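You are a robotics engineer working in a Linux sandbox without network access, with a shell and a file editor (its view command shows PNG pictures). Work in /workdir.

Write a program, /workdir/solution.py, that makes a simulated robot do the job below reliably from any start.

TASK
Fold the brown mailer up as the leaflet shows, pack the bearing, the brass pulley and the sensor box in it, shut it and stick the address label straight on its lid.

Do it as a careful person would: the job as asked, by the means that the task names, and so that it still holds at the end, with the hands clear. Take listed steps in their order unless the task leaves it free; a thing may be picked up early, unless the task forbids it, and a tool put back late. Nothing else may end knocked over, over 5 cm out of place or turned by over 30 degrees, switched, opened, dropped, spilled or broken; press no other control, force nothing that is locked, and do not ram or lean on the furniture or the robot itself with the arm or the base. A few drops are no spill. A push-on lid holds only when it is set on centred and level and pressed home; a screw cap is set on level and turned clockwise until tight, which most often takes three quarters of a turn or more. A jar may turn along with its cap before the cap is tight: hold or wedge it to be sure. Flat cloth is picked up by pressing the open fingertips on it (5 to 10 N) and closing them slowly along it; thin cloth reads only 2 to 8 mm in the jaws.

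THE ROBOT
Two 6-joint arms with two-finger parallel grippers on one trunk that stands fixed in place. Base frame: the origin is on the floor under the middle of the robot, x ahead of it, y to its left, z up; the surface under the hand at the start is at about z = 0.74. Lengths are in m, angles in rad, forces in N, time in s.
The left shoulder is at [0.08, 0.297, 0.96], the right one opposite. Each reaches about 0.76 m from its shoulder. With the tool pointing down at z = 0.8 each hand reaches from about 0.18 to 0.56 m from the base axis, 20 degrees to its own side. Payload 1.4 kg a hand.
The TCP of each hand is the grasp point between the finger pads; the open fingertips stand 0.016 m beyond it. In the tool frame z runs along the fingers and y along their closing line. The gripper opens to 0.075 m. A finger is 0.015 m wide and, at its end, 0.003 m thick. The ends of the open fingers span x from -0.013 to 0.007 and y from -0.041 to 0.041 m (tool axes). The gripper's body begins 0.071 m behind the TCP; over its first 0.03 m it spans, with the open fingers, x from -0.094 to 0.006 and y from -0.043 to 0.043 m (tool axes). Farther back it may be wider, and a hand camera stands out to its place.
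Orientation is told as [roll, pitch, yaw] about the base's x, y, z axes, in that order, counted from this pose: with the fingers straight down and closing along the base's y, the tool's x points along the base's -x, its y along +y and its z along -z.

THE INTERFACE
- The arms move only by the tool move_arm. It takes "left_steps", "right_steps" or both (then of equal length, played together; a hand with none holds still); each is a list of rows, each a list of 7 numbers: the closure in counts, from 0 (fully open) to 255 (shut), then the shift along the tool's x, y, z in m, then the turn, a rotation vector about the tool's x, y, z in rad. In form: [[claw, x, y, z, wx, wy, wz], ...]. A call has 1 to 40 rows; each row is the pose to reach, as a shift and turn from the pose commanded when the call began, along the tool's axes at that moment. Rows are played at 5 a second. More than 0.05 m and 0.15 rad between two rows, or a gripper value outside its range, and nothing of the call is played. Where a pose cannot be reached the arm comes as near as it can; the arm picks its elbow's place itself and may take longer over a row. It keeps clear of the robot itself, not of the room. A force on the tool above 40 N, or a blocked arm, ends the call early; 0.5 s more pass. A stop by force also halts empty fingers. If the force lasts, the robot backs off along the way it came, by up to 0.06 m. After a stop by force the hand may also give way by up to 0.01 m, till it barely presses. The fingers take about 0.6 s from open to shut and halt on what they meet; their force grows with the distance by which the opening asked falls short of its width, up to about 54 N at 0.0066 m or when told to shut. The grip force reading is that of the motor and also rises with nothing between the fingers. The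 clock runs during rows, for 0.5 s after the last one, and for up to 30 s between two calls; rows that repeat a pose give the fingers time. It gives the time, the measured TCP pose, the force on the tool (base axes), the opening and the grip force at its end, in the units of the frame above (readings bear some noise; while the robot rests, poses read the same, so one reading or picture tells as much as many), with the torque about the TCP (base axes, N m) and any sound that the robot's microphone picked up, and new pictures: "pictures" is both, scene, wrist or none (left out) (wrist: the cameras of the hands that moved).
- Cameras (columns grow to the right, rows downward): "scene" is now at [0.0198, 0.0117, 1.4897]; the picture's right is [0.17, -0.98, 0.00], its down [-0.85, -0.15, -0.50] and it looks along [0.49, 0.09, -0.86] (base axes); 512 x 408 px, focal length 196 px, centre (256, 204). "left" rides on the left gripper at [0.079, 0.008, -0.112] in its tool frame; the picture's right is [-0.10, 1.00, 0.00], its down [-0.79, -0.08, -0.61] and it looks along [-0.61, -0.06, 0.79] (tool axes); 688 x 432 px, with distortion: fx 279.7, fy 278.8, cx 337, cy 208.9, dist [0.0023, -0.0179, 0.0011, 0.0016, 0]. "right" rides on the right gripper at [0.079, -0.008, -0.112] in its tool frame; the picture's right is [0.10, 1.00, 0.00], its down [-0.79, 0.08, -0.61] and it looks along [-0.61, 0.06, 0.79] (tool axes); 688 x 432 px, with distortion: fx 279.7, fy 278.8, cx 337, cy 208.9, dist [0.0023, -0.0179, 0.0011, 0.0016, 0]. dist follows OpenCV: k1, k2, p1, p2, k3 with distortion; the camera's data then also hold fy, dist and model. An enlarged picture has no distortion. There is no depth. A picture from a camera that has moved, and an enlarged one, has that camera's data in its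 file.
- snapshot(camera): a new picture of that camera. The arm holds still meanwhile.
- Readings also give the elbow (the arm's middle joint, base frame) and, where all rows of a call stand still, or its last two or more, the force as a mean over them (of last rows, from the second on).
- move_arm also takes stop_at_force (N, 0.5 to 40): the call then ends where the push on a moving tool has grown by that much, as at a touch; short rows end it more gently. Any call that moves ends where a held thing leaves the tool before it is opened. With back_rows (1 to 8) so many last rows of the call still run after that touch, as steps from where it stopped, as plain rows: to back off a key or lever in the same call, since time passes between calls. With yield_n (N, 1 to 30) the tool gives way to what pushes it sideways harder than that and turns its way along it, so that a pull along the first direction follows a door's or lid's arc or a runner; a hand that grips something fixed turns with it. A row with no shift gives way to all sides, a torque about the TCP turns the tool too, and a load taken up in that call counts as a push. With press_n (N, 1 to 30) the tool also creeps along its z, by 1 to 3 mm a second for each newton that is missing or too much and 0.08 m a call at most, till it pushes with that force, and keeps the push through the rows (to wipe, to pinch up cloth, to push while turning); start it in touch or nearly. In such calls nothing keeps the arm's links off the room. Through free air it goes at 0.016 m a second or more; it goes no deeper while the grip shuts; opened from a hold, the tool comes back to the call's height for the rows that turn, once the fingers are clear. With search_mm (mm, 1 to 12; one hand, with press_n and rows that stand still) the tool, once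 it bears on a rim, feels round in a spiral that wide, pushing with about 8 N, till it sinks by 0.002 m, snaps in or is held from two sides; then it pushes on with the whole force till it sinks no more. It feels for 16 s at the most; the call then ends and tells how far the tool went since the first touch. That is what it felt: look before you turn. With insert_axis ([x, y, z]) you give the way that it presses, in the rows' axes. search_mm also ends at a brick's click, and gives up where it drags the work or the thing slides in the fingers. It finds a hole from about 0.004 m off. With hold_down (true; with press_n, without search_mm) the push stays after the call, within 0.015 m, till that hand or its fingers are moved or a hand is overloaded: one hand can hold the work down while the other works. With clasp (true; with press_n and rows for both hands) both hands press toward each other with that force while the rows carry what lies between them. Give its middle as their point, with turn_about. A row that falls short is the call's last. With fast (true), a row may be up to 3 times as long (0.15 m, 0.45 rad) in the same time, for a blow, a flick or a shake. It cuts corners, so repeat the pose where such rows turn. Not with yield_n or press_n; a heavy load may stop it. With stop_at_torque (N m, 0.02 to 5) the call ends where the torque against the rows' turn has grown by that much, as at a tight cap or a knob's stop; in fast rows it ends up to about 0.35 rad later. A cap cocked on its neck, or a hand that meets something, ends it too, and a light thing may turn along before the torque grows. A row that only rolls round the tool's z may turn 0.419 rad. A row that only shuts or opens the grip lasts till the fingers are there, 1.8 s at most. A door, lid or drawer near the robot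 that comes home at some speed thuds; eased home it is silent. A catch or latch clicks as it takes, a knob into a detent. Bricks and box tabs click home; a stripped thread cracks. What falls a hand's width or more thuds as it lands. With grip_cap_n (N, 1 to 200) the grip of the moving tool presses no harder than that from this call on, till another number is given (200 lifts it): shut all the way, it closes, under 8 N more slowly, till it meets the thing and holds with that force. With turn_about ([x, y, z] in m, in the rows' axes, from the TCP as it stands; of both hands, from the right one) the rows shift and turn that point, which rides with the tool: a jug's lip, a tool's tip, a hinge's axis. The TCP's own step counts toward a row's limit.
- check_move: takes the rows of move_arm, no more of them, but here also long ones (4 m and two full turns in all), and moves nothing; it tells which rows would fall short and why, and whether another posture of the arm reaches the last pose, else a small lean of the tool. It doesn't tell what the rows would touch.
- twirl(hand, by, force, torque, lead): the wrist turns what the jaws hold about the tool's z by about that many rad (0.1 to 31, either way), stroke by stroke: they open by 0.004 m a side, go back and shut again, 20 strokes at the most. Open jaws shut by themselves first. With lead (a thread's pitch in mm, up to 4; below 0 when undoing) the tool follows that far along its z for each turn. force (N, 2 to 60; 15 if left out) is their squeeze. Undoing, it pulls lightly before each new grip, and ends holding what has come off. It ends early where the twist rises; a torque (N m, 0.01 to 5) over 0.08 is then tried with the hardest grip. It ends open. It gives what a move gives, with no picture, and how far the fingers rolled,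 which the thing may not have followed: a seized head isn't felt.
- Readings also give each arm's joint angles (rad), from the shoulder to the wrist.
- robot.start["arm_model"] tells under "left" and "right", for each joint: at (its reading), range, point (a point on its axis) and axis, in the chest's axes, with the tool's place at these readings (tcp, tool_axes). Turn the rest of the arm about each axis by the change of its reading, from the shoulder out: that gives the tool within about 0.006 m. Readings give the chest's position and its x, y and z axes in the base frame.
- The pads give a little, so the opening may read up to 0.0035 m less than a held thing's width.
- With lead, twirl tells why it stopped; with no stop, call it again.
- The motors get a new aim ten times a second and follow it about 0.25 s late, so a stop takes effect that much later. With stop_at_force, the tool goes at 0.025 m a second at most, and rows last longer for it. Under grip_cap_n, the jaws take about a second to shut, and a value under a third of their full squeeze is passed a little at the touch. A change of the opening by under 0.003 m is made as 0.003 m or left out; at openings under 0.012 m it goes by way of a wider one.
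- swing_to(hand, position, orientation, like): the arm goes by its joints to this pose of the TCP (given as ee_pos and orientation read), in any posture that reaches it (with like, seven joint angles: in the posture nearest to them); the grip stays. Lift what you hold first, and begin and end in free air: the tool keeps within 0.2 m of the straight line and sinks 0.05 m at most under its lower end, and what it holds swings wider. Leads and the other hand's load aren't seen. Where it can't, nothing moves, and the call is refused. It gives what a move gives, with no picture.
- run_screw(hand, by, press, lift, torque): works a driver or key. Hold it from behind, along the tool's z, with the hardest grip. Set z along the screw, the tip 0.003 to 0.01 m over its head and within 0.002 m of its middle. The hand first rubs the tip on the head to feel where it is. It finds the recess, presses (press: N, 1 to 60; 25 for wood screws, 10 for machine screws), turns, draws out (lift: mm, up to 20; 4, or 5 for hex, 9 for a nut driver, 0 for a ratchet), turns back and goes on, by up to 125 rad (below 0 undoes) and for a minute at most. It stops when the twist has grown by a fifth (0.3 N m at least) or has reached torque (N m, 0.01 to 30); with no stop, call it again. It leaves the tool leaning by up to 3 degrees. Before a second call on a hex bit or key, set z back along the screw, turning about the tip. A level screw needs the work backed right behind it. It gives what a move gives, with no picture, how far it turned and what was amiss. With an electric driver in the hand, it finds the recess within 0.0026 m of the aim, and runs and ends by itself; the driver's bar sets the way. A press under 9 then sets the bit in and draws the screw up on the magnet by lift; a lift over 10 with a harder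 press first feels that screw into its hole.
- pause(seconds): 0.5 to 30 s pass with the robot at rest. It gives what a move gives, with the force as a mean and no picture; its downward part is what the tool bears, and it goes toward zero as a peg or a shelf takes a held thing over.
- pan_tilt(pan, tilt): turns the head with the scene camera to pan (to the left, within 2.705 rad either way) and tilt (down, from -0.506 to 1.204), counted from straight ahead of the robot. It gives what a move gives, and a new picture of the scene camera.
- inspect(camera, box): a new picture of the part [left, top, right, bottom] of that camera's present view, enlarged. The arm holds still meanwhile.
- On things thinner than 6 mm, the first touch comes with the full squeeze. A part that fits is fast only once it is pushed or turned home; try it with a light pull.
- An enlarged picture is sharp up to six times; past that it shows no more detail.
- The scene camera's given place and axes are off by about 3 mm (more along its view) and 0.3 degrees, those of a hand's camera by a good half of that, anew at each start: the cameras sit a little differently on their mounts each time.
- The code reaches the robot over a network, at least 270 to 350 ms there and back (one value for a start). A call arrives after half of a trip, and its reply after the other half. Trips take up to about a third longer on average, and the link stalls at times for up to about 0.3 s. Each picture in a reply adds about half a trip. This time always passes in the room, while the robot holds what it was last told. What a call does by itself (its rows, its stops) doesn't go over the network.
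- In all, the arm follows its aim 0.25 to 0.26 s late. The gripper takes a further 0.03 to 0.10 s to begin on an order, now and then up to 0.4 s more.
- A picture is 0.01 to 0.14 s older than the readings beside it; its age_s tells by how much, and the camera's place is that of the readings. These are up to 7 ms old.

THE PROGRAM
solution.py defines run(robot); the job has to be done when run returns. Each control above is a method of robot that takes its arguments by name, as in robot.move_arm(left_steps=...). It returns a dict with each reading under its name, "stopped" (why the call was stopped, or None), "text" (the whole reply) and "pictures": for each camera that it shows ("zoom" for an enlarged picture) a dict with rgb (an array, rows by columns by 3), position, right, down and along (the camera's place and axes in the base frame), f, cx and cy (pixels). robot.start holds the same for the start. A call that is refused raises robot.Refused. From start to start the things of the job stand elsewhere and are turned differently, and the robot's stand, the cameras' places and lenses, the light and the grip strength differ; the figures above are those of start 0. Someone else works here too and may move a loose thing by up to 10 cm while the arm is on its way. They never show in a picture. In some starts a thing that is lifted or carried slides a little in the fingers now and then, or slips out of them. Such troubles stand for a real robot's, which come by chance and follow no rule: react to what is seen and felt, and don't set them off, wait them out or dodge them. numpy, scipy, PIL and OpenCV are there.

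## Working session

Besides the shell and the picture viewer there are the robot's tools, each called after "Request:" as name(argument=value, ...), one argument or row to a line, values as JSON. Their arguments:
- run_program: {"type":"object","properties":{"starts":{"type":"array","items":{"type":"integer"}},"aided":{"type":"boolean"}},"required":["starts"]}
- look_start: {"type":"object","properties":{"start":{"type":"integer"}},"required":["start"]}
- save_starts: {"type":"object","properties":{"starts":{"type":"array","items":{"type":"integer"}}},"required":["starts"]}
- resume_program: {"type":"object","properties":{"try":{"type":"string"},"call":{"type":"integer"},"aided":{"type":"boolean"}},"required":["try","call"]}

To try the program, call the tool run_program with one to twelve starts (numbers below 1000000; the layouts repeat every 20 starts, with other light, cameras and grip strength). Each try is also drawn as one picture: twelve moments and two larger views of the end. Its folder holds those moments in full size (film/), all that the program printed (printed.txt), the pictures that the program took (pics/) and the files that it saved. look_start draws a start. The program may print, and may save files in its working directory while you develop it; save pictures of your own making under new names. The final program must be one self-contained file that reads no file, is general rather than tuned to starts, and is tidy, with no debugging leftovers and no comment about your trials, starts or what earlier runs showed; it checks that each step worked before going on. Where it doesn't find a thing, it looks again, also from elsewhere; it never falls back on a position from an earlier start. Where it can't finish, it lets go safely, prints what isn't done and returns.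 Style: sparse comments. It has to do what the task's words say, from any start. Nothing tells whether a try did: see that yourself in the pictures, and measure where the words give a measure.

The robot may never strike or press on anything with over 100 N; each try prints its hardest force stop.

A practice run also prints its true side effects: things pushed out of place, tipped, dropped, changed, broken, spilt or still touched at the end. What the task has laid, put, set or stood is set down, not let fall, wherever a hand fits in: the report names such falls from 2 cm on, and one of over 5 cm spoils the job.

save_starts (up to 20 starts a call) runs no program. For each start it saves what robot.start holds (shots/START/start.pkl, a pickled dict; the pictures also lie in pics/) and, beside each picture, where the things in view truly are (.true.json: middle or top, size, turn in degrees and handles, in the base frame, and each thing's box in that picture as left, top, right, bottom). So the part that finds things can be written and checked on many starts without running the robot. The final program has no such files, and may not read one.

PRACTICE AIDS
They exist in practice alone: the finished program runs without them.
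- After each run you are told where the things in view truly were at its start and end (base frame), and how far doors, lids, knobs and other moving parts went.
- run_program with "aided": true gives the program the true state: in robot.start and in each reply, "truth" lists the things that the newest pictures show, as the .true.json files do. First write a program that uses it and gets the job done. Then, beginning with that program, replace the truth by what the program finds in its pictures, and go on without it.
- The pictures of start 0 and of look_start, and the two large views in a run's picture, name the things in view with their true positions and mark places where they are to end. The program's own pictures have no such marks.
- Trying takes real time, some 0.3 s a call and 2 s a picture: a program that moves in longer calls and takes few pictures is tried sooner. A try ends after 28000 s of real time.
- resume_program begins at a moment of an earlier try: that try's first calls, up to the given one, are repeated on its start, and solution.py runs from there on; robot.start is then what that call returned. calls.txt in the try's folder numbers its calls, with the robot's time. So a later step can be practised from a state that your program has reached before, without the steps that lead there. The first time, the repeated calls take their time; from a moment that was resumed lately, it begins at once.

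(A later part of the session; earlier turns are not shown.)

```bash
cd /workdir; ./lg 092_start114 | head -60 | cut -c1-200; echo; ./lg 092 'ear over|ear down|side up' | cut -c1-110
```

```text
## 092_start114
 4 look (394 71 -100) seen 0.82 err(-11 -1 0.3) | 
 6 look (394 72 -100) seen 0.96 err(-11 0 0.3) | 
 8 bearing 0.92 (543 196) err(-11 0) tilt 0 
 8 pulley 0.87 (641 130) err(-11 0) tilt 0 
 8 sensor box 0.87 (664 307) err(-11 0 0) tilt 0 
 8 label 0.88 (620 -308) err(-11 0 0) tilt 0 
== survey: call 9 sim 22 real 73
 14 look (394 72 -100) seen 0.96 err(-11 0 0.3) | 
cal [3, 3] [-0.2 0.3 -0.2 0.5 1.6 0.3] [ 0.1 0.3 -0.4 0.1 1. -0.9] [-9.6 -3.5 0.1]
== cal: call 15 sim 45 real 142
places {'walls': '390 50 -98', 'right': '405 30 -90', 'left': '405 -10 -90', 'lid': '410 15 -90'} space 18 18 18 pivot 431 44 leaflet 760 48 -90 edges 288 608
== plan: call 15 sim 45 real 151
 18 bearing 0.95 (543 197) err(-11 1) tilt 0 space 37 grip [ 0. 15. 0. 0.08]
 22 [66] shut: l(149 124 2) e(0 -1 -3) g44 F(0 1 0)
 24 [68] lifted: l(150 125 41) e(0 1 -1) g44 F(1 1 -1)
 26 [73] parked [0.38 0.38] True: l(302 -69 42) e(1 1 0) g44 F(0 0 0)
 30 pulley 0.55 (609 88) err(-118 -17) tilt 0 space 23 grip [ 0. 42. 0. 0.08]
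 36 pulley 0.82 (717 105) err(-10 0) tilt 0 
 39 pulley 0.76 (727 107) err(0 2) tilt 0 space -3 grip [ 0. 52. 0. 0.08]
 44 [108] shut: l(96 323 7) e(2 -5 -2) g41 F(0 0 2)
 47 [112] lifted: l(97 311 21) e(3 -17 -24) g41 F(1 0 -1)
 49 [125] parked [0.48 0.34] True: l(280 39 41) e(0 -2 -4) g41 F(0 2 -2)
 52 look (394 71 -100) seen 0.96 err(-11 -1 0.3) | 
 55 bearing 1.03 (387 377) err(-10 2) tilt 0 
 55 pulley 0.91 (474 338) err(-10 1) tilt 0 
 55 sensor box 0.97 (664 307) err(-11 0 0) tilt 0 
== clear: call 56 sim 137 real 319
 56 [137] space 15:
== blank: call 56 sim 137 real 319
 61 look (394 71 -100) seen 0.96 err(-11 -1 0.3) | 
 61 [151] space 15:
cal [6, 6] [-0.1 -0.2 0.5 0.3 1.7 0.1] [ 0. -0.3 0.7 -0.4 0.9 -0.9] [-8.3 -2.7 0.8]
== cal2: call 62 sim 160 real 364
 64 look (394 72 -100) seen 0.91 err(-11 0 0.3) front=1 right front ear=-1 | 
 64 [165] space 16:
 66 [176] edge: r(61 -59 29) e(-38 9 16) g70 F(1 -2 1) l(40 -17 3) e(4 7 -3) g0 F(-1 0 19)
 68 [183] edge: r(94 -68 18) e(-4 1 5) g71 F(2 4 -2) l(40 -17 3) e(4 7 -4) g0 F(1 1 19)
 70 [192] ear pinched: r(97 -87 16) e(0 0 0) g2 F(0 1 0) l(40 -17 3) e(4 7 -3) g0 F(0 1 20)
 71 [195] lifted: r(93 -51 44) e(-4 6 4) g3 F(5 -5 -5) l(42 -13 5) e(6 11 -1) g0 F(-1 0 20)
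 74 look (401 73 -99) seen 0.81 err(-11 0 0.1) front=21 right front ear=24 | fw=23 rfe=24
 75 [208] pushed: r(72 -29 41) e(0 14 5) g34 F(2 -3 -3) l(39 -13 3) e(5 17 -4) g0 F(0 -1 18)
 76 [210] gripped: r(72 -45 36) e(0 11 3) g3 F(0 2 3) l(39 -12 3) e(5 18 -3) g0 F(0 1 19)
 78 [216] bent: r(69 -21 27) e(-3 6 6) g3 F(1 -1 9)
 79 [220] released: r(74 -57 80) e(2 -1 -3) g30 F(0 0 -3)
 81 look (404 73 -99) seen 0.92 err(-11 0 0.0) front=64 right front ear=36 | rfe=5
== front: call 82 sim 226 real 537
 84 [236] edge: r(78 170 23) e(-9 -2 7) g71 F(0 9 -2) l(60 149 2) e(5 -1 -4) g0 F(0 2 17)
 86 [245] wing pinched: r(91 167 23) e(-1 2 4) g3 F(-2 5 0) l(60 149 2) e(5 -1 -4) g0 F(0 0 16)
 89 [262] moved: r(95 124 86) e(3 -2 2) g3 F(2 -3 1) l(139 4 -1) e(7 9 -6) g0 F(-1 -5 21)
 90 [268] wall 136: r(108 -17 82) e(10 3 1) g3 F(4 -2 9) l(138 5 -1) e(6 10 -6) g0 F(0 -2 21)
 92 [276] wall down: r(101 -25 76) e(3 6 11) g3 F(7 -6 10) l(48 11 24) e(3 -2 2) g0 F(0 7 16)
 95 [285] released: r(131 27 141) e(-2 1 -1) g30 F(-2 4 -1) l(167 -13 114) e(2 7 2) g0 F(0 1 0)
 97 look (424 89 -110) seen 0.85 err(-11 1 0.1) back=84 lid=-0 right wing=4 | rbe=-8 rfe=5 rlw=5
== back: call 98 sim 292 real 694
100 look (358 70 -96) seen 0.47 err(-24 2 0.5) back=50 lid=19 | bw=73 fw=56 lbe=-8 rbe=-8 rlw=4.8
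== take: call 101 sim 303 real 718
103 [309] ear over: r(85 20 26) e(-1 2 3) g0 F(0 0 0)
104 [311] ear free: r(143 28 72) e(-1 3 -2) g0 F(-1 1 -2)
106 [318] ear over: r(52 -39 21) e(0 -5 1) g0 F(0 1 1)

## 092_start100
 94 [285] ear over: r(88 18 13) e(3 0 -3) g0 F(1 -1 1)
 97 [293] ear over: r(54 -43 9) e(2 -9 -4) g0 F(1 2 0)
100 [301] ear over: r(48 52 33) e(-4 15 15) g0 F(1 1 -1)
105 [315] ear down: r(82 23 21) e(-3 -1 -5) g2 F(-3 3 11)
136 [398] side up: r(61 -24 63) e(0 0 -1) g74 F(3 0 0)
## 092_start104
113 [330] ear over: r(89 21 20) e(4 3 -1) g0 F(1 -1 0)
116 [339] ear over: r(52 -43 17) e(0 -9 -1) g0 F(0 1 1)
119 [346] ear over: r(48 52 39) e(-4 15 16) g0 F(2 -2 1)
124 [360] ear down: r(84 23 29) e(-1 -1 -1) g2 F(-2 1 11)
155 [444] side up: r(54 -22 82) e(-6 2 16) g73 F(7 -3 6)
## 092_start107
## 092_start108
## 092_start110
## 092_start112
131 [376] ear over: r(88 20 22) e(2 2 0) g0 F(1 -1 1)
134 [385] ear over: r(52 -45 19) e(0 -11 1) g0 F(1 4 0)
137 [392] ear over: r(45 54 41) e(-7 17 17) g0 F(2 0 2)
142 [407] ear down: r(86 24 33) e(1 -1 2) g2 F(0 1 12)
154 [440] side up: r(59 -26 70) e(-2 -2 3) g73 F(5 -1 2)
177 [501] ear over: l(90 15 20) e(4 -3 -2) g0 F(0 0 1)
180 [510] ear over: l(57 -47 15) e(5 -13 -4) g0 F(3 1 1)
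183 [518] ear over: l(53 43 30) e(1 6 6) g0 F(1 -2 1)
196 [552] side up: l(58 -25 70) e(-3 -1 3) g75 F(5 -1 1)
## 092_start114
103 [309] ear over: r(85 20 26) e(-1 2 3) g0 F(0 0 0)
106 [318] ear over: r(52 -39 21) e(0 -5 1) g0 F(0 1 1)
109 [326] ear over: r(45 53 43) e(-7 16 18) g0 F(1 -1 1)
114 [339] ear down: r(87 22 19) e(2 -3 -13) g0 F(-3 5 7)
126 [373] side up: r(56 -17 82) e(-5 7 13) g75 F(6 -3 6)
## 092_start115
117 [345] ear over: r(87 18 26) e(1 0 0) g0 F(2 0 2)
120 [353] ear over: r(51 -45 22) e(-1 -11 0) g0 F(1 -1 1)
123 [361] ear over: r(46 52 44) e(-6 15 17) g0 F(2 -3 1)
128 [376] ear down: r(85 23 35) e(0 -2 0) g2 F(0 1 12)
140 [410] side up: r(59 -24 76) e(-2 0 6) g74 F(4 0 2)
168 [485] ear over: l(91 18 18) e(5 1 -4) g0 F(1 -2 4)
171 [493] ear over: l(57 -46 13) e(5 -12 -5) g0 F(1 2 2)
174 [501] ear over: l(54 44 29) e(2 7 5) g0 F(2 -2 1)
187 [536] side up: l(58 -26 70) e(-2 -2 4) g73 F(5 -1 2)
## 092_start116
134 [429] ear over: r(88 19 21) e(2 1 1) g0 F(1 -1 1)
137 [438] ear over: r(49 -45 18) e(-2 -11 2) g0 F(1 1 1)
140 [445] ear over: r(48 53 38) e(-4 16 17) g0 F(4 -4 3)
145 [459] ear down: r(82 22 29) e(-3 -3 0) g2 F(-3 1 11)
169 [525] side up: r(56 -23 77) e(-4 1 10) g74 F(4 -2 0)
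183 [564] ear over: l(85 17 22) e(-1 -1 0) g0 F(0 -1 0)
186 [573] ear over: l(47 -57 19) e(-5 -23 1) g0 F(-1 -1 1)
189 [581] ear over: l(60 66 42) e(8 29 18) g0 F(3 0 0)
214 [650] side up: l(71 -3 73) e(10 21 3) g75 F(8 1 2)
## 092_start117
123 [351] ear over: r(87 17 15) e(2 -1 -5) g0 F(1 0 -1)
126 [359] ear over: r(55 -45 11) e(3 -11 -5) g0 F(1 0 1)
129 [367] ear over: r(50 51 34) e(-2 14 12) g0 F(1 -1 1)
134 [381] ear down: r(83 24 25) e(-2 0 -4) g2 F(-1 4 10)
146 [414] side up: r(59 -23 65) e(-2 1 0) g74 F(3 0 1)
159 [448] ear over: l(89 21 20) e(3 3 -1) g0 F(1 0 0)
162 [456] ear over: l(54 -47 14) e(2 -13 -4) g0 F(2 2 1)
165 [464] ear over: l(55 43 28) e(3 6 5) g0 F(3 -6 2)
177 [498] side up: l(53 -15 83) e(-8 9 14) g73 F(2 2 4)
## 092_start118
113 [325] ear over: r(89 20 22) e(3 2 -1) g0 F(1 -1 1)
116 [334] ear over: r(53 -46 17) e(1 -12 -2) g0 F(1 1 2)
119 [341] ear over: r(49 53 40) e(-2 16 15) g0 F(1 -1 1)
124 [355] ear down: r(84 23 33) e(-1 -1 1) g2 F(0 1 12)
143 [405] side up: r(58 -25 72) e(-2 -1 5) g73 F(5 -1 3)
166 [464] ear over: l(92 15 17) e(6 -3 -5) g0 F(2 -3 2)
169 [473] ear over: l(56 -48 13) e(4 -15 -6) g0 F(1 1 0)
172 [481] ear over: l(53 43 27) e(1 6 4) g0 F(0 -1 1)
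185 [514] side up: l(60 -27 66) e(0 -3 1) g73 F(5 -1 1)
## 092_start119
121 [343] ear over: r(88 20 26) e(2 2 -2) g0 F(0 -2 -2)
124 [352] ear over: r(53 -46 21) e(1 -12 -3) g0 F(0 1 1)
127 [360] ear over: r(48 52 42) e(-4 15 13) g0 F(1 -1 1)
132 [375] ear down: r(86 23 36) e(1 -1 0) g2 F(0 -1 14)
144 [408] side up: r(57 -23 82) e(-3 1 14) g73 F(7 -4 6)
```

```bash
cd /workdir; for s in 112 115 118 116 117; do ./lg 092_start$s 'side up|stroke|ridge|tilted|!!|== side' | cut -c1-150; done
```

```text
## 092_start112
!! stopped in row 2 (left hand): the force on the tool passed its limit at 40 N (the readings 1 of 6 []
154 [440] side up: r(59 -26 70) e(-2 -2 3) g73 F(5 -1 2)
157 [448] stroke 0: r(84 -19 22) e(-1 1 1) g10 F(-2 1 2)
158 [450] stroke 1: r(90 -22 20) e(-6 -2 -2) g18 F(2 -1 15)
!! stopped in row 7 (right hand): the held thing left the tool; the commanded pose is now the 6 of 10 []
160 [455] stroke 2: r(87 -32 5) e(2 -12 -16) g9 F(0 -2 2)
161 [458] stroke 3: r(90 -32 15) e(-2 -12 -7) g11 F(5 -4 13)
162 [461] stroke 4: r(85 -33 4) e(0 -13 -17) g9 F(0 -1 4)
163 [464] stroke 5: r(85 -32 6) e(0 -12 -15) g9 F(0 -4 -3)
164 [467] tilted: r(74 -30 42) e(-5 -9 -1) g27 F(3 -4 2) CLICK
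165 [470] ridge: r(80 -37 26) e(0 -15 -14) g26 F(-5 1 19)
168 [478] stroke 0: r(80 -30 12) e(-5 -10 -9) g9 F(-3 0 1)
== side1: call 169 sim 480 real 1255
196 [552] side up: l(58 -25 70) e(-3 -1 3) g75 F(5 -1 1)
199 [558] stroke 0: l(77 -19 22) e(-8 1 1) g22 F(-3 1 3)
200 [561] stroke 1: l(78 -22 20) e(-14 -2 -1) g24 F(3 -2 12)
!! -1 of 8 ['left : row 1 (row 1: the arm would meet the other arm; short by 0.01 m and 0.035 rad)']
201 [562] stroke 2: l(77 -22 20) e(-14 -2 -1) g25 F(0 0 11)
202 [565] stroke 3: l(85 -22 22) e(-7 -2 1) g12 F(2 -3 11)
!! 0 of 9 ['left : row 2 (row 2: the arm would meet the other arm; short by 0.025 m and 0.105 rad)']
203 [567] stroke 4: l(86 -22 19) e(-6 -2 -2) g13 F(0 -2 8) CLICK
== side2: call 204 sim 569 real 1500
!! stopped in row 6 (right hand): the held thing left the tool; the commanded pose is now the 5 of 7 []
## 092_start115
!! stopped in row 12 (left hand): the force on the tool passed its limit at 40 N (the reading 11 of 15 []
140 [410] side up: r(59 -24 76) e(-2 0 6) g74 F(4 0 2)
143 [416] stroke 0: r(81 -18 25) e(-4 2 1) g14 F(1 0 3)
144 [419] stroke 1: r(89 -22 22) e(-7 -2 -2) g19 F(2 0 16)
!! stopped in row 6 (right hand): the held thing left the tool; the commanded pose is now the 5 of 10 []
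146 [424] stroke 2: r(85 -30 9) e(0 -10 -15) g9 F(0 -1 1)
147 [428] stroke 3: r(88 -30 19) e(-4 -10 -6) g12 F(5 -3 11)
!! stopped in row 7 (right hand): the held thing left the tool; the commanded pose is now the 6 of 9 []
149 [432] stroke 4: r(86 -33 9) e(1 -13 -15) g9 F(-2 0 2)
150 [436] stroke 5: r(85 -33 11) e(0 -13 -13) g9 F(-6 4 -5)
151 [438] tilted: r(76 -28 44) e(-4 -7 -2) g27 F(1 1 2)
152 [441] ridge: r(83 -34 30) e(2 -13 -13) g26 F(-2 1 20)
155 [449] stroke 0: r(81 -27 16) e(-4 -7 -8) g9 F(-2 0 0)
156 [452] stroke 1: r(85 -32 14) e(-11 -12 -11) g20 F(-2 2 12)
!! stopped in row 6 (right hand): the held thing left the tool; the commanded pose is now the 5 of 10 []
158 [457] stroke 2: r(83 -34 9) e(-2 -14 -15) g9 F(-3 0 0)
159 [460] stroke 3: r(86 -33 18) e(-6 -13 -6) g11 F(4 -4 11) CLICK
== side1: call 160 sim 463 real 1213
187 [536] side up: l(58 -26 70) e(-2 -2 4) g73 F(5 -1 2)
190 [542] stroke 0: l(76 -20 20) e(-9 0 -1) g23 F(-1 1 1)
191 [545] stroke 1: l(85 -24 17) e(-7 -4 -4) g13 F(-2 0 9)
192 [548] stroke 2: l(82 -23 14) e(-3 -3 -7) g9 F(1 -1 4) CLICK
== side2: call 193 sim 550 real 1438
!! stopped in row 8 (left hand): the held thing left the tool; the commanded pose is now the 7 of 8 []
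!! stopped in row 1 (right hand): the held thing left the tool; the commanded pose is now the 0 of 6 []
## 092_start118
!! stopped in row 4 (right hand): the force on the tool passed its limit at 40 N (the reading 3 of 18 []
143 [405] side up: r(58 -25 72) e(-2 -1 5) g73 F(5 -1 3)
146 [412] stroke 0: r(83 -18 21) e(-2 2 0) g10 F(-3 2 2)
147 [414] stroke 1: r(88 -23 18) e(-8 -3 -4) g19 F(0 1 15)
!! stopped in row 6 (right hand): the held thing left the tool; the commanded pose is now the 5 of 10 []
149 [420] stroke 2: r(85 -28 7) e(0 -8 -14) g9 F(-4 4 0)
150 [423] stroke 3: r(86 -30 16) e(-6 -10 -6) g10 F(6 -3 12)
151 [425] stroke 4: r(84 -30 6) e(-1 -10 -15) g9 F(-1 1 1)
152 [429] stroke 5: r(83 -29 8) e(-2 -9 -14) g9 F(1 -2 -2)
153 [431] tilted: r(77 -28 41) e(-3 -7 -2) g27 F(2 0 2)
154 [434] ridge: r(81 -38 27) e(0 -16 -14) g26 F(-4 2 18) CLICK
157 [442] stroke 0: r(82 -30 12) e(-3 -10 -9) g9 F(-1 0 0)
== side1: call 158 sim 443 real 1234
185 [514] side up: l(60 -27 66) e(0 -3 1) g73 F(5 -1 1)
188 [521] stroke 0: l(78 -19 20) e(-7 1 1) g22 F(-1 -1 2)
189 [523] stroke 1: l(87 -22 17) e(-5 -2 -3) g13 F(-1 2 10)
!! -1 of 8 ['left : row 1 (row 1: the arm would meet the other arm; short by 0.011 m and 0.035 rad)']
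190 [525] stroke 2: l(86 -22 17) e(-5 -2 -3) g13 F(2 -1 8)
191 [528] stroke 3: l(86 -22 20) e(-6 -2 0) g11 F(4 -5 12) CLICK
== side2: call 192 sim 530 real 1476
!! stopped in row 7 (left hand): the force on the tool passed its limit at 40 N (the readings 6 of 87 []
## 092_start116
!! stopped in row 8 (left hand): the force on the tool passed its limit at 40 N (the readings 7 of 11 []
!! stopped in row 11 (left hand): the force on the tool passed its limit at 40 N (the reading 10 of 15 []
169 [525] side up: r(56 -23 77) e(-4 1 10) g74 F(4 -2 0)
172 [532] stroke 0: r(79 -19 23) e(-6 1 1) g18 F(-3 1 1)
173 [536] stroke 1: r(75 -17 27) e(-21 3 4) g17 F(2 0 17) CLICK
== side1: call 174 sim 539 real 1311
!! stopped in row 10 (right hand): the force on the tool passed its limit at 40 N (the readin 9 of 10 []
214 [650] side up: l(71 -3 73) e(10 21 3) g75 F(8 1 2)
!! stopped in row 6 (left hand): the force on the tool passed its limit at 45 N (the readings 5 of 6 []
!! stopped in row 4 (left hand): the force on the tool passed its limit at 44 N (the readings 3 of 6 []
219 [660] stroke 0: l(107 -38 11) e(22 -18 -13) g2 F(0 1 0)
220 [663] stroke 1: l(119 -45 5) e(27 -25 -20) g2 F(0 1 5)
221 [665] stroke 2: l(115 -48 5) e(30 -28 -19) g2 F(2 1 2)
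222 [668] stroke 3: l(150 -56 9) e(58 -36 -16) g3 F(0 1 4)
223 [671] stroke 4: l(138 -57 5) e(53 -37 -20) g2 F(3 1 3)
!! 3 of 13 ["left : row 5 (row 5: the arm would meet the robot's body; short by 0.01 m and 0.035 rad)"]
224 [672] stroke 5: l(138 -60 3) e(53 -40 -21) g2 F(2 1 16)
225 [675] tilted: l(100 -34 34) e(20 -13 -12) g26 F(2 1 1)
!! 3 of 7 ["left : row 5 (row 5: the arm would meet the robot's body; short by 0.012 m and 0.052 rad)"]
226 [677] ridge: l(118 -67 9) e(38 -46 -35) g23 F(0 2 6)
229 [685] stroke 0: l(110 -44 8) e(25 -24 -16) g3 F(1 0 1)
230 [687] stroke 1: l(115 -48 15) e(23 -28 -10) g2 F(0 -2 17)
231 [690] stroke 2: l(114 -49 4) e(29 -29 -20) g2 F(1 1 3)
232 [692] stroke 3: l(119 -48 17) e(27 -28 -8) g2 F(-2 -2 17)
233 [695] stroke 4: l(116 -51 4) e(31 -31 -20) g2 F(1 0 4)
!! 2 of 13 ["left : row 4 (row 4: the arm would meet the robot's body; short by 0.005 m and 0.017 rad)"]
234 [697] stroke 5: l(118 -53 3) e(33 -33 -21) g2 F(-1 2 14)
235 [699] tilted: l(100 -47 29) e(21 -26 -17) g26 F(0 2 -2)
!! 2 of 8 ["left : row 4 (row 4: the arm would meet the robot's body; short by 0.013 m and 0.052 rad)"]
236 [701] ridge: l(118 -69 9) e(38 -48 -35) g25 F(-2 2 5)
239 [708] stroke 0: l(113 -54 4) e(28 -34 -21) g2 F(0 0 3)
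240 [711] stroke 1: l(121 -60 8) e(30 -40 -17) g2 F(-1 -2 16)
241 [713] stroke 2: l(118 -60 3) e(33 -40 -21) g2 F(0 0 9)
242 [716] stroke 3: l(128 -60 11) e(36 -40 -14) g1 F(-2 -2 18)
243 [719] stroke 4: l(123 -63 3) e(38 -43 -21) g2 F(1 -2 11)
!! 1 of 13 ["left : row 3 (row 3: the arm would meet the robot's body; short by 0.006 m and 0.017 rad)"]
244 [720] stroke 5: l(124 -64 3) e(39 -44 -22) g2 F(-1 1 16)
245 [723] tilted: l(105 -63 21) e(26 -42 -24) g26 F(-1 -3 2)
!! 1 of 8 ["left : row 3 (row 3: the arm would meet the robot's body; short by 0.014 m and 0.052 rad)"]
246 [724] ridge: l(119 -74 9) e(39 -53 -35) g25 F(-1 -1 4)
249 [732] stroke 0: l(114 -63 3) e(29 -43 -21) g2 F(-2 0 9)
250 [734] stroke 1: l(120 -66 4) e(29 -46 -21) g2 F(-3 0 20)
251 [737] stroke 2: l(117 -64 3) e(32 -44 -22) g2 F(-1 0 16)
!! 2 of 9 ["left : row 4 (row 4: the arm would meet the robot's body; short by 0.011 m and 0.087 rad)"]
252 [739] stroke 3: l(119 -65 3) e(33 -45 -21) g2 F(-4 -1 16)
253 [741] stroke 4: l(121 -65 3) e(36 -45 -22) g2 F(0 -1 18)
!! 0 of 13 ["left : row 2 (row 2: the arm would meet the robot's body; short by 0.006 m and 0.017 rad)"]
254 [743] stroke 5: l(121 -65 3) e(36 -45 -22) g2 F(-2 0 19)
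!! 22 of 23 ['left : row 21 (row 21: joint 4 at its end (1 is at the shoulder); short by 0.022 m and 0.035 rad)']
## 092_start117
146 [414] side up: r(59 -23 65) e(-2 1 0) g74 F(3 0 1)
149 [421] stroke 0: r(79 -20 15) e(-6 0 -5) g20 F(-1 0 1)
150 [424] stroke 1: r(89 -25 12) e(-7 -5 -9) g20 F(1 0 15) CLICK
== side1: call 151 sim 427 real 1000
177 [498] side up: l(53 -15 83) e(-8 9 14) g73 F(2 2 4)
180 [505] stroke 0: l(78 -6 56) e(-7 14 33) g5 F(3 -5 19)
181 [507] stroke 1: l(78 7 55) e(-13 27 32) g5 F(0 -2 23)
182 [510] stroke 2: l(76 10 56) e(-9 30 33) g5 F(3 -4 23)
!! stopped in row 3 (left hand): the held thing left the tool; the commanded pose is now the 2 of 9 []
!! stopped in row 11 (right hand): the force on the tool passed its limit at 40 N (the readin 10 of 11 []
!! -1 of 5 ['left : row 1 (row 1: the arm would meet the other arm; short by 0.015 m and 0.07 rad)']
185 [515] stroke 3: l(99 7 56) e(-25 19 23) g0 F(3 -1 1)
!! -1 of 9 ['left : row 1 (row 1: the arm would meet the other arm; short by 0.024 m and 0.07 rad)']
186 [516] stroke 4: l(99 7 56) e(-25 19 23) g0 F(2 -1 1)
187 [520] stroke 5: l(75 6 58) e(-10 26 35) g0 F(2 1 8)
188 [523] tilted: l(58 3 66) e(-22 24 22) g27 F(5 1 1)
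189 [525] ridge: l(65 -13 36) e(-16 9 -7) g25 F(1 2 12)
192 [532] stroke 0: l(61 -4 48) e(-24 16 25) g18 F(2 0 3)
!! 2 of 7 ['left : row 4 (row 4: the arm would meet the other arm; short by 0.004 m and 0.052 rad)']
193 [534] stroke 1: l(65 -4 47) e(-22 16 24) g13 F(3 -1 9)
!! -1 of 8 ['left : row 1 (row 1: the arm would meet the other arm; short by 0.008 m and 0.122 rad)']
194 [535] stroke 2: l(65 -4 47) e(-22 16 24) g13 F(4 -2 8)
!! 2 of 9 ['left : row 4 (row 4: the arm would meet the other arm; short by 0.005 m and 0.035 rad)']
195 [537] stroke 3: l(67 -4 47) e(-20 16 24) g12 F(4 -3 9)
!! -1 of 9 ['left : row 1 (row 1: the arm would meet the other arm; short by 0.005 m and 0.07 rad)']
196 [539] stroke 4: l(67 -4 47) e(-20 16 24) g13 F(1 -3 9)
197 [542] stroke 5: l(65 -4 47) e(-20 16 24) g13 F(0 2 0)
198 [545] tilted: l(61 -10 60) e(-19 11 16) g26 F(2 0 -1)
199 [547] ridge: l(77 -32 27) e(-4 -11 -16) g25 F(-4 3 17)
202 [555] stroke 0: l(68 -11 41) e(-17 9 18) g17 F(0 -1 0)
!! 1 of 7 ['left : row 3 (row 3: the arm would meet the other arm; short by 0.005 m and 0.052 rad)']
203 [556] stroke 1: l(68 -12 40) e(-17 8 17) g16 F(3 -2 6)
!! -1 of 9 ['left : row 1 (row 1: the arm would meet the other arm; short by 0.003 m and 0.122 rad)']
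204 [558] stroke 2: l(68 -12 40) e(-17 8 17) g16 F(3 -1 6)
!! 1 of 9 ['left : row 3 (row 3: the arm would meet the other arm; short by 0.016 m and 0.105 rad)']
205 [559] stroke 3: l(68 -12 40) e(-17 8 17) g15 F(2 0 7)
!! -1 of 9 ['left : row 1 (row 1: the arm would meet the other arm; short by 0.002 m and 0.122 rad)']
206 [561] stroke 4: l(68 -12 40) e(-17 8 17) g16 F(3 -1 6)
207 [564] stroke 5: l(69 -12 41) e(-16 8 18) g17 F(3 -5 2)
208 [567] tilted: l(63 -15 55) e(-17 7 11) g28 F(2 -2 0)
209 [570] ridge: l(83 -36 22) e(2 -15 -21) g26 F(-5 3 15)
212 [578] stroke 0: l(71 -16 38) e(-14 4 15) g18 F(0 -1 0)
!! 1 of 7 ['left : row 3 (row 3: the arm would meet the other arm; short by 0.006 m and 0.07 rad)']
213 [580] stroke 1: l(70 -17 37) e(-15 3 14) g18 F(1 -1 6)
!! -1 of 9 ['left : row 1 (row 1: the arm would meet the other arm; short by 0.004 m and 0.122 rad)']
214 [581] stroke 2: l(70 -17 37) e(-15 3 14) g18 F(1 -1 6)
!! 1 of 9 ['left : row 3 (row 3: the arm would meet the other arm; short by 0.015 m and 0.105 rad)']
215 [582] stroke 3: l(70 -17 37) e(-15 3 14) g16 F(5 -2 8)
!! -1 of 9 ['left : row 1 (row 1: the arm would meet the other arm; short by 0.002 m and 0.122 rad)']
216 [584] stroke 4: l(70 -17 37) e(-15 3 14) g17 F(0 0 7)
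217 [587] stroke 5: l(70 -16 37) e(-15 4 14) g17 F(4 -4 -1)
!! 5 of 7 ['rightn: row 7 (row 7: the arm would meet the other arm; short by 0.026 m and 0.0 rad)']
!! 0 of 22 ['rightn: row 2 (row 2: the arm would meet the other arm; short by 0.026 m and 0.0 rad)']
```

```bash
cd /workdir; for s in 100 104 116; do ./lg 092_start$s | sed -n '/== ears1/,/stroke 1/p' | cut -c1-170; echo; done; ./lg 092_start116 | sed -n '/== side1/,/== ears2/p' | cut -c1-170
```

```text
== ears1: call 109 sim 323 real 812
111 [331] edge: r(160 -24 12) e(-5 4 -1) g71 F(1 2 -1) l(60 -58 26) e(3 -2 -4) g3 F(1 -1 16)
112 [335] top bent: r(73 -29 39) e(-1 -2 -4) g70 F(0 -1 0) fw=86 rbe=84 rfe=90
114 [338] top free: r(166 -20 108) e(1 0 -2) g73 F(-1 -1 2)
115 look (409 90 -90) seen 0.71 err(3 0 -0.2) right top=-20 | fw=86 lbe=-10 rfe=90
117 [347] edge: r(160 -28 10) e(-6 -1 -2) g71 F(5 0 -1) l(60 -58 26) e(3 -2 -4) g3 F(1 0 18)
118 [351] top bent: r(74 -29 39) e(-1 -2 -3) g70 F(1 -1 0) fw=86 rbe=84 rfe=90
120 [354] top free: r(165 -21 108) e(0 -1 -2) g73 F(-1 3 0)
121 look (409 90 -89) seen 0.72 err(3 -1 -0.0) right top=-21 | fw=86 lbe=-10 rfe=90
123 [363] edge: r(159 -28 10) e(-7 -1 -2) g71 F(5 3 -2) l(60 -58 26) e(3 -2 -4) g3 F(1 0 16)
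124 [367] top bent: r(74 -29 39) e(-1 -2 -3) g70 F(1 -1 0) fw=86 rbe=84 rfe=90
126 [370] top free: r(165 -21 108) e(0 -1 -2) g74 F(3 -4 0)
127 look (410 90 -89) seen 0.71 err(4 -1 -0.0) right top=-20 | fw=86 lbe=-10 rfe=90
129 [379] edge: r(160 -25 11) e(-6 2 -2) g72 F(3 -1 -1) l(60 -58 26) e(3 -2 -4) g3 F(0 0 17)
130 [383] top bent: r(81 -27 42) e(6 0 -1) g71 F(1 -2 2) fw=86 rbe=84 rfe=90 riw=15 rwt=110
132 [386] top free: r(165 -21 108) e(0 -1 -3) g74 F(1 -3 -2)
133 look (410 90 -89) seen 0.69 err(3 -1 0.1) right top=37 | fw=86 lbe=-10 rfe=90 riw=5 rwt=57
!! stopped in row 4 (right hand): the force on the tool passed its limit at 40 N (the reading 3 of 18 []
136 [398] side up: r(61 -24 63) e(0 0 -1) g74 F(3 0 0)
139 [405] stroke 0: r(65 -25 37) e(-20 -5 19) g49 F(-1 -3 11)
140 [408] stroke 1: r(63 -30 27) e(-33 -10 8) g50 F(-3 -3 18)

== ears1: call 128 sim 369 real 947
130 [377] edge: r(161 -27 12) e(-5 0 -2) g70 F(4 0 -2) l(60 -56 25) e(1 -3 -5) g2 F(-1 1 16)
131 [381] top bent: r(73 -27 42) e(-1 0 -2) g70 F(2 -1 0) fw=87 rbe=84 rfe=89
133 [384] top free: r(165 -20 111) e(0 0 -1) g73 F(1 -2 0)
134 look (405 167 -91) seen 0.65 err(1 6 -0.1) right top=-21 | bw=79 fw=87 lbe=-10
136 [393] edge: r(161 -28 12) e(-5 0 -2) g70 F(5 0 -2) l(60 -56 24) e(1 -3 -5) g2 F(1 -1 16)
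137 [397] top bent: r(74 -28 42) e(-1 -1 -2) g70 F(1 -1 0) fw=87 rbe=84 rfe=89
139 [400] top free: r(165 -19 112) e(0 1 0) g73 F(5 -5 -1)
140 look (405 167 -91) seen 0.65 err(1 5 0.0) right top=-20 | bw=79 fw=87 lbe=-10
142 [410] edge: r(160 -27 11) e(-6 0 -3) g70 F(7 0 -2) l(60 -56 24) e(2 -3 -5) g2 F(1 -1 16)
143 [413] top bent: r(74 -28 41) e(-1 -1 -3) g70 F(1 -1 0) fw=87 rbe=84 rfe=89
145 [416] top free: r(164 -20 111) e(-1 0 -1) g73 F(4 -5 -1)
146 look (405 168 -90) seen 0.65 err(0 6 0.2) right top=-20 | bw=79 fw=87 lbe=-10 rfe=89
148 [426] edge: r(161 -27 11) e(-5 0 -3) g70 F(5 0 -1) l(60 -56 24) e(2 -3 -5) g2 F(0 -1 16)
149 [429] top bent: r(78 -26 45) e(4 1 1) g70 F(2 0 0) fw=87 rbe=84 rfe=89 riw=15 rwt=116
151 [432] top free: r(165 -20 112) e(0 0 0) g73 F(2 -2 0)
152 look (406 168 -90) seen 0.62 err(1 6 0.3) right top=41 | bw=79 fw=87 lbe=-10 riw=5 rwt=60
!! stopped in row 4 (right hand): the force on the tool passed its limit at 40 N (the reading 3 of 18 []
155 [444] side up: r(54 -22 82) e(-6 2 16) g73 F(7 -3 6)
158 [451] stroke 0: r(75 -9 57) e(-10 11 36) g14 F(2 -3 14)
159 [454] stroke 1: r(83 -13 52) e(-13 7 31) g9 F(-1 -3 24)

== ears1: call 149 sim 467 real 1102
151 [475] edge: r(159 -28 14) e(-6 -1 0) g70 F(4 0 -2) l(58 -58 27) e(1 1 -2) g3 F(1 1 15)
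152 [479] top bent: r(73 -29 43) e(-2 -2 -1) g70 F(6 -3 0) fw=85 rbe=84 rfe=90
154 [482] top free: r(164 -21 113) e(-1 -1 1) g75 F(-3 5 0)
155 look (392 188 -91) seen 0.65 err(6 4 0.0) right top=-20 | fw=85 lbe=-10 rfe=90
157 [492] edge: r(158 -28 16) e(-7 -1 1) g72 F(5 0 -2) l(58 -58 27) e(1 2 -2) g3 F(1 -1 16)
158 [495] top bent: r(72 -28 44) e(-2 -1 -1) g71 F(3 -1 0) fw=85 rbe=84 rfe=90
160 [498] top free: r(164 -21 114) e(-1 -1 1) g74 F(4 -4 -1)
161 look (392 189 -90) seen 0.67 err(6 4 -0.3) right top=-19 | bw=80 fw=85 lbe=-10 rfe=90
163 [508] edge: r(158 -29 15) e(-8 -2 0) g72 F(6 1 -1) l(58 -58 27) e(1 2 -2) g3 F(1 -1 15)
164 [512] top bent: r(78 -28 46) e(4 -1 2) g71 F(4 -2 1) fw=85 rbe=84 rfe=90 riw=14 rwt=113
166 [515] top free: r(165 -20 113) e(0 0 0) g74 F(0 -1 0)
167 look (392 189 -90) seen 0.65 err(5 4 -0.0) right top=41 | bw=80 fw=85 lbe=-10 riw=5 rwt=59
169 [525] side up: r(56 -23 77) e(-4 1 10) g74 F(4 -2 0)
172 [532] stroke 0: r(79 -19 23) e(-6 1 1) g18 F(-3 1 1)
173 [536] stroke 1: r(75 -17 27) e(-21 3 4) g17 F(2 0 17) CLICK

== side1: call 174 sim 539 real 1311
176 look (393 192 -90) seen 0.38 err(6 5 -0.0) back=116 lid=-26 | fw=75 rbe=84 rfe=89 riw=56 row=52 rwt=60
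!! stopped in row 10 (right hand): the force on the tool passed its limit at 40 N (the readin 9 of 10 []
180 look (403 164 -90) seen 0.46 err(6 -34 0.2) back=112 lid=-45 | lbe=-10 rfe=70 riw=53 row=40 rwt=60
== swap: call 181 sim 558 real 1349
183 [564] ear over: l(85 17 22) e(-1 -1 0) g0 F(0 -1 0)
184 [566] ear free: l(141 22 71) e(-2 -3 -1) g0 F(-1 -1 -1)
186 [573] ear over: l(47 -57 19) e(-5 -23 1) g0 F(-1 -1 1)
187 [575] ear free: l(137 -21 65) e(-1 -2 -2) g0 F(2 3 -2)
189 [581] ear over: l(60 66 42) e(8 29 18) g0 F(3 0 0)
190 [583] ear free: l(138 20 70) e(0 -2 -3) g0 F(-2 1 -3)
193 look (389 120 -78) seen 0.61 err(6 3 0.3) back=85 lid=-2 left wing=-3 | fw=71 lbe=7 rbe=84 rfe=77 riw=50 row=46 rwt=60
== ears2: call 194 sim 591 real 1411
```

```bash
cd /workdir; for d in src_old5 src_old6; do echo == $d; sed -n '/def side_top/,/def side_wall/p' $d/c_fold.py; done; grep -n "HIGH" -r src_old6/*.py | head; ./lg 092 'top bent' | cut -c1-120 | grep -v '^##' | awk '{print $0}' | grep -c rwt;  ./lg 092 'top bent' | cut -c1-130
```

```text
== src_old5
    def side_top(self, h, thrust=4):
        """Turns up the inner wall of a side and bends it well over."""
        A, v, pose = self.arms, -30, (-6, 6, 20)
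        A.go({h: self.land(h, (212, v), pose, 70, X)})
        way = self.pry(h, (125, v), 75.5, pose, thrust, 2, 30)[0]
        way += [self.aim(h, (u, v, z), pose, 70, (-f, 0, 0), X) for u, z, f in ((170, 42, 2), (150, 44, 1.5), (128, 44, 1.5), (112, 41, 1))]
        way += [self.aim(h, (105, v, 34), pose, 70, (-0.5, 0, -1), X)] * 2
        A.go({h: way})
        self.note('top bent', h, look=(120, 0))
        A.go({h: [self.aim(h, (u, v, z), pose, 70, finger=X) for u, z in ((118, 52), (140, 70), (165, 85))] + [self.aside(h).but(gap=OPEN)]})
        self.note('top free', h, look=(120, 0))

    def side_wall(self, h):
== src_old6
    def side_top(self, h, thrust=4):
        """Turns up the inner wall of a side and bends it well over; on a high arc the outer of its two creases gives."""
        A, v, pose = self.arms, -30, (-6, 6, 20)
        A.go({h: self.land(h, (212, v), pose, 70, X)})
        if not HIGH:  #DBG
            way = self.pry(h, (125, v), 75.5, pose, thrust, 2, 30)[0]  #DBG
            way += [self.aim(h, (u, v, z), pose, 70, (-f, 0, 0), X) for u, z, f in ((170, 42, 2), (150, 44, 1.5), (128, 44, 1.5), (112, 41, 1))]  #DBG
        else:  #DBG
          way = self.pry(h, (125, v), 75.5, pose, thrust, 2, 18)[0]
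          way += [self.aim(h, (u, v, z), (-6, out, 20), 70, (-f, 0, 0), X) for u, z, out, f in (
            (192, 35, 8, 3), (184, 47, 10, 2.7), (173, 56, 11, 2.5), (160, 60, 11, 2.2), (145, 56, 10, 2), (128, 48, 8, 1.5), (112, 41, 6, 1))]
        way += [self.aim(h, (105, v, 34), pose, 70, (-0.5, 0, -1), X)] * 2
        if STEPWISE and isinstance(A, Arms):  #DBG
            for a in way[:-2]:  #DBG
                A.go({h: [a]}); self.note('arc', h, look=(120, 0))  #DBG
            way = way[-2:]  #DBG
        A.go({h: way})
        self.note('top bent', h, look=(120, 0))
        A.go({h: [self.aim(h, (u, v, z), pose, 70, finger=X) for u, z in ((118, 52), (140, 70), (165, 85))] + [self.aside(h).but(gap=OPEN)]})
        self.note('top free', h, look=(120, 0))

    def side_wall(self, h):
src_old6/c_fold.py:264:        if not HIGH:  #DBG
src_old6/x_dbg.py:74:HIGH, STEPWISE = True, False
15
## 092_start100
112 [335] top bent: r(73 -29 39) e(-1 -2 -4) g70 F(0 -1 0) fw=86 rbe=84 rfe=90
118 [351] top bent: r(74 -29 39) e(-1 -2 -3) g70 F(1 -1 0) fw=86 rbe=84 rfe=90
124 [367] top bent: r(74 -29 39) e(-1 -2 -3) g70 F(1 -1 0) fw=86 rbe=84 rfe=90
130 [383] top bent: r(81 -27 42) e(6 0 -1) g71 F(1 -2 2) fw=86 rbe=84 rfe=90 riw=15 rwt=110
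## 092_start104
131 [381] top bent: r(73 -27 42) e(-1 0 -2) g70 F(2 -1 0) fw=87 rbe=84 rfe=89
137 [397] top bent: r(74 -28 42) e(-1 -1 -2) g70 F(1 -1 0) fw=87 rbe=84 rfe=89
143 [413] top bent: r(74 -28 41) e(-1 -1 -3) g70 F(1 -1 0) fw=87 rbe=84 rfe=89
149 [429] top bent: r(78 -26 45) e(4 1 1) g70 F(2 0 0) fw=87 rbe=84 rfe=89 riw=15 rwt=116
## 092_start107
## 092_start108
## 092_start110
## 092_start112
149 [428] top bent: r(78 -27 45) e(4 0 1) g70 F(3 -4 2) fw=86 rbe=84 rfe=90 riw=13 rlw=2.1 rwt=117
191 [539] top bent: l(78 -27 45) e(4 0 2) g70 F(1 0 1) lbe=89 lfe=89 liw=11 lwt=121 rbe=89 rfe=89 riw=86 row=90 rwt=95
## 092_start114
121 [359] top bent: r(84 -33 44) e(9 -6 -1) g70 F(2 -1 1) bw=71 fw=60 rbe=-8 rfe=91 riw=10 row=3.1 rwt=113
## 092_start115
135 [396] top bent: r(78 -28 47) e(4 -1 1) g70 F(2 0 2) fw=86 rbe=84 rfe=89 riw=12 rlw=4.7 rwt=119
182 [522] top bent: l(79 -27 46) e(4 0 1) g70 F(1 -1 2) lbe=90 lfe=88 liw=13 lwt=115 rbe=90 rfe=90 riw=99 row=90 rwt=82
## 092_start116
152 [479] top bent: r(73 -29 43) e(-2 -2 -1) g70 F(6 -3 0) fw=85 rbe=84 rfe=90
158 [495] top bent: r(72 -28 44) e(-2 -1 -1) g71 F(3 -1 0) fw=85 rbe=84 rfe=90
164 [512] top bent: r(78 -28 46) e(4 -1 2) g71 F(4 -2 1) fw=85 rbe=84 rfe=90 riw=14 rwt=113
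197 [603] top bent: l(74 -30 44) e(-1 -3 -1) g70 F(1 0 0) fw=71 lbe=7 rfe=82 riw=47 row=50 rwt=60
203 [619] top bent: l(72 -28 47) e(-2 -1 1) g70 F(0 0 1) fw=71 lbe=7 rbe=84 rfe=87 riw=44 row=52 rwt=62
209 [636] top bent: l(77 -27 46) e(3 0 1) g70 F(1 0 4) fw=71 lbe=4.2 liw=13 lwt=116 rfe=88 riw=44 row=54 rwt=67
## 092_start117
141 [401] top bent: r(78 -28 41) e(3 -1 -2) g70 F(3 -1 2) fw=86 rbe=86 rfe=90 riw=15 rlw=-3.5 rwt=119
172 [485] top bent: l(78 -28 44) e(3 -1 -1) g70 F(1 0 2) lbe=91 lfe=87 liw=13 lwt=120 rbe=89 rfe=89 riw=92 row=90 rwt=89
## 092_start118
131 [374] top bent: r(75 -27 43) e(0 0 -1) g70 F(1 -1 0) fw=86 rbe=84 rfe=88
137 [390] top bent: r(80 -26 44) e(6 1 0) g70 F(1 2 2) fw=86 rbe=84 rfe=88 riw=13 rwt=116
180 [501] top bent: l(79 -27 45) e(5 1 2) g70 F(2 0 2) lbe=90 lfe=90 liw=13 low=2.6 lwt=112 rbe=90 rfe=90 riw=86 row=90 rwt=95
## 092_start119
139 [395] top bent: r(77 -27 45) e(3 0 0) g70 F(2 -1 1) fw=88 rbe=84 rfe=88 riw=14 rlw=3.4 rwt=120
```

```bash
cd /workdir; ./lg 092_start110 'edge|pinch|lifted|look|!!|FAIL|space|cal ' | cut -c1-170 | tail -42; ./lg 092_start107 'cage|look|space|places|seated|slid|trimmed' | cut -c1-170 | tail -42
```

```text
 86 [226] edge: r(93 -69 10) e(-6 -1 -1) g70 F(-1 2 -3) l(39 -25 3) e(3 -1 -3) g0 F(-1 1 20)
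 88 [234] ear pinched: r(96 -87 12) e(0 0 -1) g0 F(1 0 0) l(39 -25 3) e(3 -1 -3) g0 F(-1 2 21)
 89 [238] lifted: r(67 -7 69) e(-31 50 31) g0 F(-1 -1 0) l(39 -25 3) e(3 -1 -3) g0 F(0 3 21)
 92 look (334 92 -92) seen 0.79 err(-1 5 -0.1) front=2 right front ear=-0 | 
 92 [243] space 11:
 94 [254] edge: r(93 -68 9) e(-5 0 -2) g71 F(5 0 -1) l(39 -25 3) e(3 -1 -3) g0 F(-1 0 22)
!! stopped in row 11 (left hand): the force on the tool passed its limit at 40 N (the reading 10 of 15 []
 97 [265] ear pinched: r(94 -85 15) e(-2 2 1) g0 F(-1 0 1) l(44 -25 4) e(8 -1 -2) g0 F(0 1 20)
 98 [268] lifted: r(64 -4 76) e(-33 53 38) g0 F(0 -1 1) l(44 -25 4) e(8 -1 -2) g0 F(1 2 20)
102 look (332 99 -95) seen 0.79 err(-2 5 -0.0) front=2 right front ear=-1 | 
102 [274] space -1:
105 look (333 99 -95) seen 0.96 err(-1 5 -0.0) | 
105 [284] space -1:
114 look (339 93 -91) seen 0.96 err(-2 5 -0.3) | 
114 [307] space 22:
116 look (339 93 -91) seen 0.93 err(-2 5 -0.3) front=2 right front ear=-1 | 
116 [313] space 22:
118 [324] edge: r(90 -68 11) e(-8 1 0) g70 F(3 -2 0) l(40 -27 3) e(4 -3 -3) g0 F(-1 1 22)
120 [332] ear pinched: r(98 -89 11) e(2 -1 -2) g0 F(0 1 0) l(41 -27 3) e(5 -3 -3) g0 F(1 1 22)
121 [336] lifted: r(70 -8 69) e(-27 49 31) g0 F(0 -1 0) l(41 -27 3) e(5 -3 -3) g0 F(2 1 22)
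124 look (339 94 -91) seen 0.80 err(-1 5 -0.2) front=2 right front ear=-1 | 
124 [341] space 20:
126 [352] edge: r(93 -68 9) e(-5 0 -1) g70 F(5 -1 0) l(39 -27 3) e(3 -3 -3) g0 F(0 0 21)
128 [361] ear pinched: r(97 -88 12) e(1 -1 -1) g0 F(0 1 1) l(40 -27 3) e(4 -3 -3) g0 F(0 -1 21)
129 [364] lifted: r(70 -8 70) e(-27 49 31) g0 F(0 0 1) l(40 -27 3) e(4 -3 -3) g0 F(0 -1 22)
132 look (337 97 -92) seen 0.78 err(-1 5 -0.2) front=2 right front ear=-0 | 
132 [369] space 15:
134 [380] edge: r(93 -69 10) e(-5 -1 -1) g70 F(2 3 -2) l(39 -26 3) e(3 -2 -3) g0 F(-1 2 21)
136 [390] ear pinched: r(99 -87 10) e(3 0 -4) g0 F(0 0 1) l(41 -27 3) e(5 -3 -3) g0 F(0 0 22)
137 [393] lifted: r(69 -7 70) e(-29 49 32) g0 F(-1 0 1) l(41 -27 3) e(5 -3 -3) g0 F(0 1 23)
140 look (334 102 -94) seen 0.79 err(-2 5 0.1) front=2 right front ear=-1 | 
140 [398] space 6:
142 [409] edge: r(93 -68 9) e(-6 0 -2) g70 F(5 1 -1) l(38 -27 3) e(2 -3 -3) g0 F(-1 -1 23)
144 [418] ear pinched: r(123 -94 3) e(27 -7 -10) g0 F(10 2 6) l(41 -27 3) e(5 -3 -3) g0 F(2 -1 24)
145 [421] lifted: r(66 -7 71) e(-31 50 33) g0 F(0 -1 2) l(41 -27 3) e(5 -3 -3) g0 F(2 0 24)
148 look (331 107 -96) seen 0.82 err(-2 5 -0.1) front=2 right front ear=-1 | 
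148 [427] space -4:
150 look (332 107 -96) seen 0.96 err(0 5 -0.0) | 
150 [435] space -4:
158 look (342 85 -89) seen 0.96 err(-1 5 0.2) | 
158 [457] space 21:
FAILED the front wall does not stay up
 22 bearing 0.91 (292 189) err(-4 -1) tilt 0 space 18 grip [330. 15. 0. 0.08]
 34 look (341 -95 57) seen 0.78 err(-4 -3 -0.0) | 
 38 [93] cage 12 turn -45 of -147 [(array([ 79, 206]), (-40, -8)), (array([-138, -58]), (0, 0))]:
 44 [108] seated: l(-78 204 0) e(1 -2 0) g0 F(-4 3 1) r(-136 -60 5) e(2 -2 0) g0 F(-3 -3 1)
 45 [112] slid: l(-299 77 1) e(6 -9 1) g0 F(3 6 2) r(-16 40 7) e(20 -13 5) g0 F(2 -4 3)
 46 [113] trimmed: l(-301 76 1) e(8 -17 1) g0 F(1 -2 3) r(-23 52 7) e(26 -7 4) g0 F(1 -2 3)
 49 look (410 13 17) seen 0.98 err(-4 -3 -0.2) | 
 49 [120] cage 22 turn -70 of -107 [(array([-79, 206]), (-40, -8)), (array([138, -58]), (0, 34))]:
 54 [136] seated: l(85 208 0) e(6 2 0) g0 F(6 4 4) r(144 -63 15) e(6 -5 3) g0 F(4 -2 3)
 55 [140] slid: l(-105 146 -2) e(10 -6 -2) g0 F(5 3 4) r(-65 -135 9) e(-6 6 1) g0 F(2 0 1)
 56 [141] trimmed: l(-106 147 -1) e(17 -10 -1) g0 F(5 1 4) r(-65 -137 9) e(-11 10 1) g0 F(-1 1 2)
 59 look (357 -20 -53) seen 0.96 err(-4 -3 0.1) | 
 59 [148] cage 25 turn -37 of -37 [(array([-138, 58]), (0, 0)), (array([138, -58]), (0, 0))]:
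 64 [163] seated: l(129 52 -2) e(-9 -6 0) g0 F(2 0 2) r(144 -68 8) e(6 -10 1) g0 F(3 -4 5)
 65 [166] slid: l(119 154 -2) e(0 0 -1) g0 F(2 0 3) r(54 -89 7) e(22 15 3) g0 F(5 2 6)
 66 [167] trimmed: l(118 155 -2) e(0 1 -1) g0 F(3 1 4) r(44 -96 7) e(25 15 3) g0 F(7 1 7)
 69 look (357 26 -85) seen 0.96 err(-4 -3 -0.1) | 
 69 [174] space -4:
 69 [174] cage 25 turn -5 of -5 [(array([-138, 58]), (0, 0)), (array([138, -58]), (0, 0))]:
 74 [188] seated: l(144 70 -2) e(6 12 0) g0 F(5 4 5) r(130 -48 7) e(-8 10 1) g0 F(2 -2 2)
 75 [190] slid: l(143 72 -2) e(7 9 -1) g0 F(3 -3 4) r(125 -57 7) e(-3 20 3) g0 F(4 1 6)
 76 [191] trimmed: l(142 72 -2) e(10 16 0) g0 F(4 4 4) r(124 -62 7) e(-6 27 3) g0 F(2 4 4)
 79 look (360 35 -87) seen 0.96 err(-4 -3 -0.2) | 
 79 [198] space 2:
 79 [198] cage 25 turn -3 of -3 [(array([-138, 58]), (0, 0)), (array([138, -58]), (0, 0))]:
 83 [211] seated: l(146 69 -2) e(8 11 0) g0 F(4 4 6) r(148 -72 7) e(10 -14 1) g0 F(4 -4 5)
 84 [212] slid: l(125 60 -2) e(-5 5 -1) g0 F(2 1 4) r(149 -75 7) e(10 2 2) g0 F(2 3 6)
 85 [214] trimmed: l(125 60 -2) e(-9 9 -1) g0 F(0 3 5) r(149 -75 7) e(17 2 3) g0 F(5 1 5)
 88 look (358 23 -86) seen 0.96 err(-4 -3 -0.3) | 
 88 [221] space 1:
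 88 [221] cage 25 turn -4 of -4 [(array([-138, 58]), (0, 0)), (array([138, -58]), (0, 0))]:
 93 [235] seated: l(142 65 -2) e(4 7 1) g0 F(2 8 3) r(148 -73 7) e(10 -15 1) g0 F(4 -5 5)
 94 [236] slid: l(145 64 -2) e(4 5 -1) g0 F(-2 5 1) r(144 -76 7) e(17 -1 3) g0 F(5 3 6)
 95 [238] trimmed: l(143 63 -2) e(6 7 0) g0 F(0 3 2) r(136 -78 7) e(22 -5 3) g0 F(6 1 6)
 98 look (358 23 -86) seen 0.96 err(-4 -3 -0.3) | 
 98 [245] space 1:
 98 [245] cage 25 turn -4 of -4 [(array([-138, 58]), (0, 0)), (array([138, -58]), (0, 0))]:
103 [259] seated: l(139 67 -2) e(1 9 0) g0 F(3 5 4) r(133 -50 7) e(-5 8 1) g0 F(2 -2 3)
104 [260] slid: l(142 68 -2) e(1 9 0) g0 F(0 -1 2) r(129 -58 7) e(2 16 3) g0 F(3 3 4)
105 [262] trimmed: l(141 68 -2) e(1 15 0) g0 F(0 6 3) r(127 -63 7) e(1 23 3) g0 F(3 5 3)
108 look (359 30 -87) seen 0.96 err(-5 -2 -0.4) | 
FAILED the flat mailer cannot be slid into place
```

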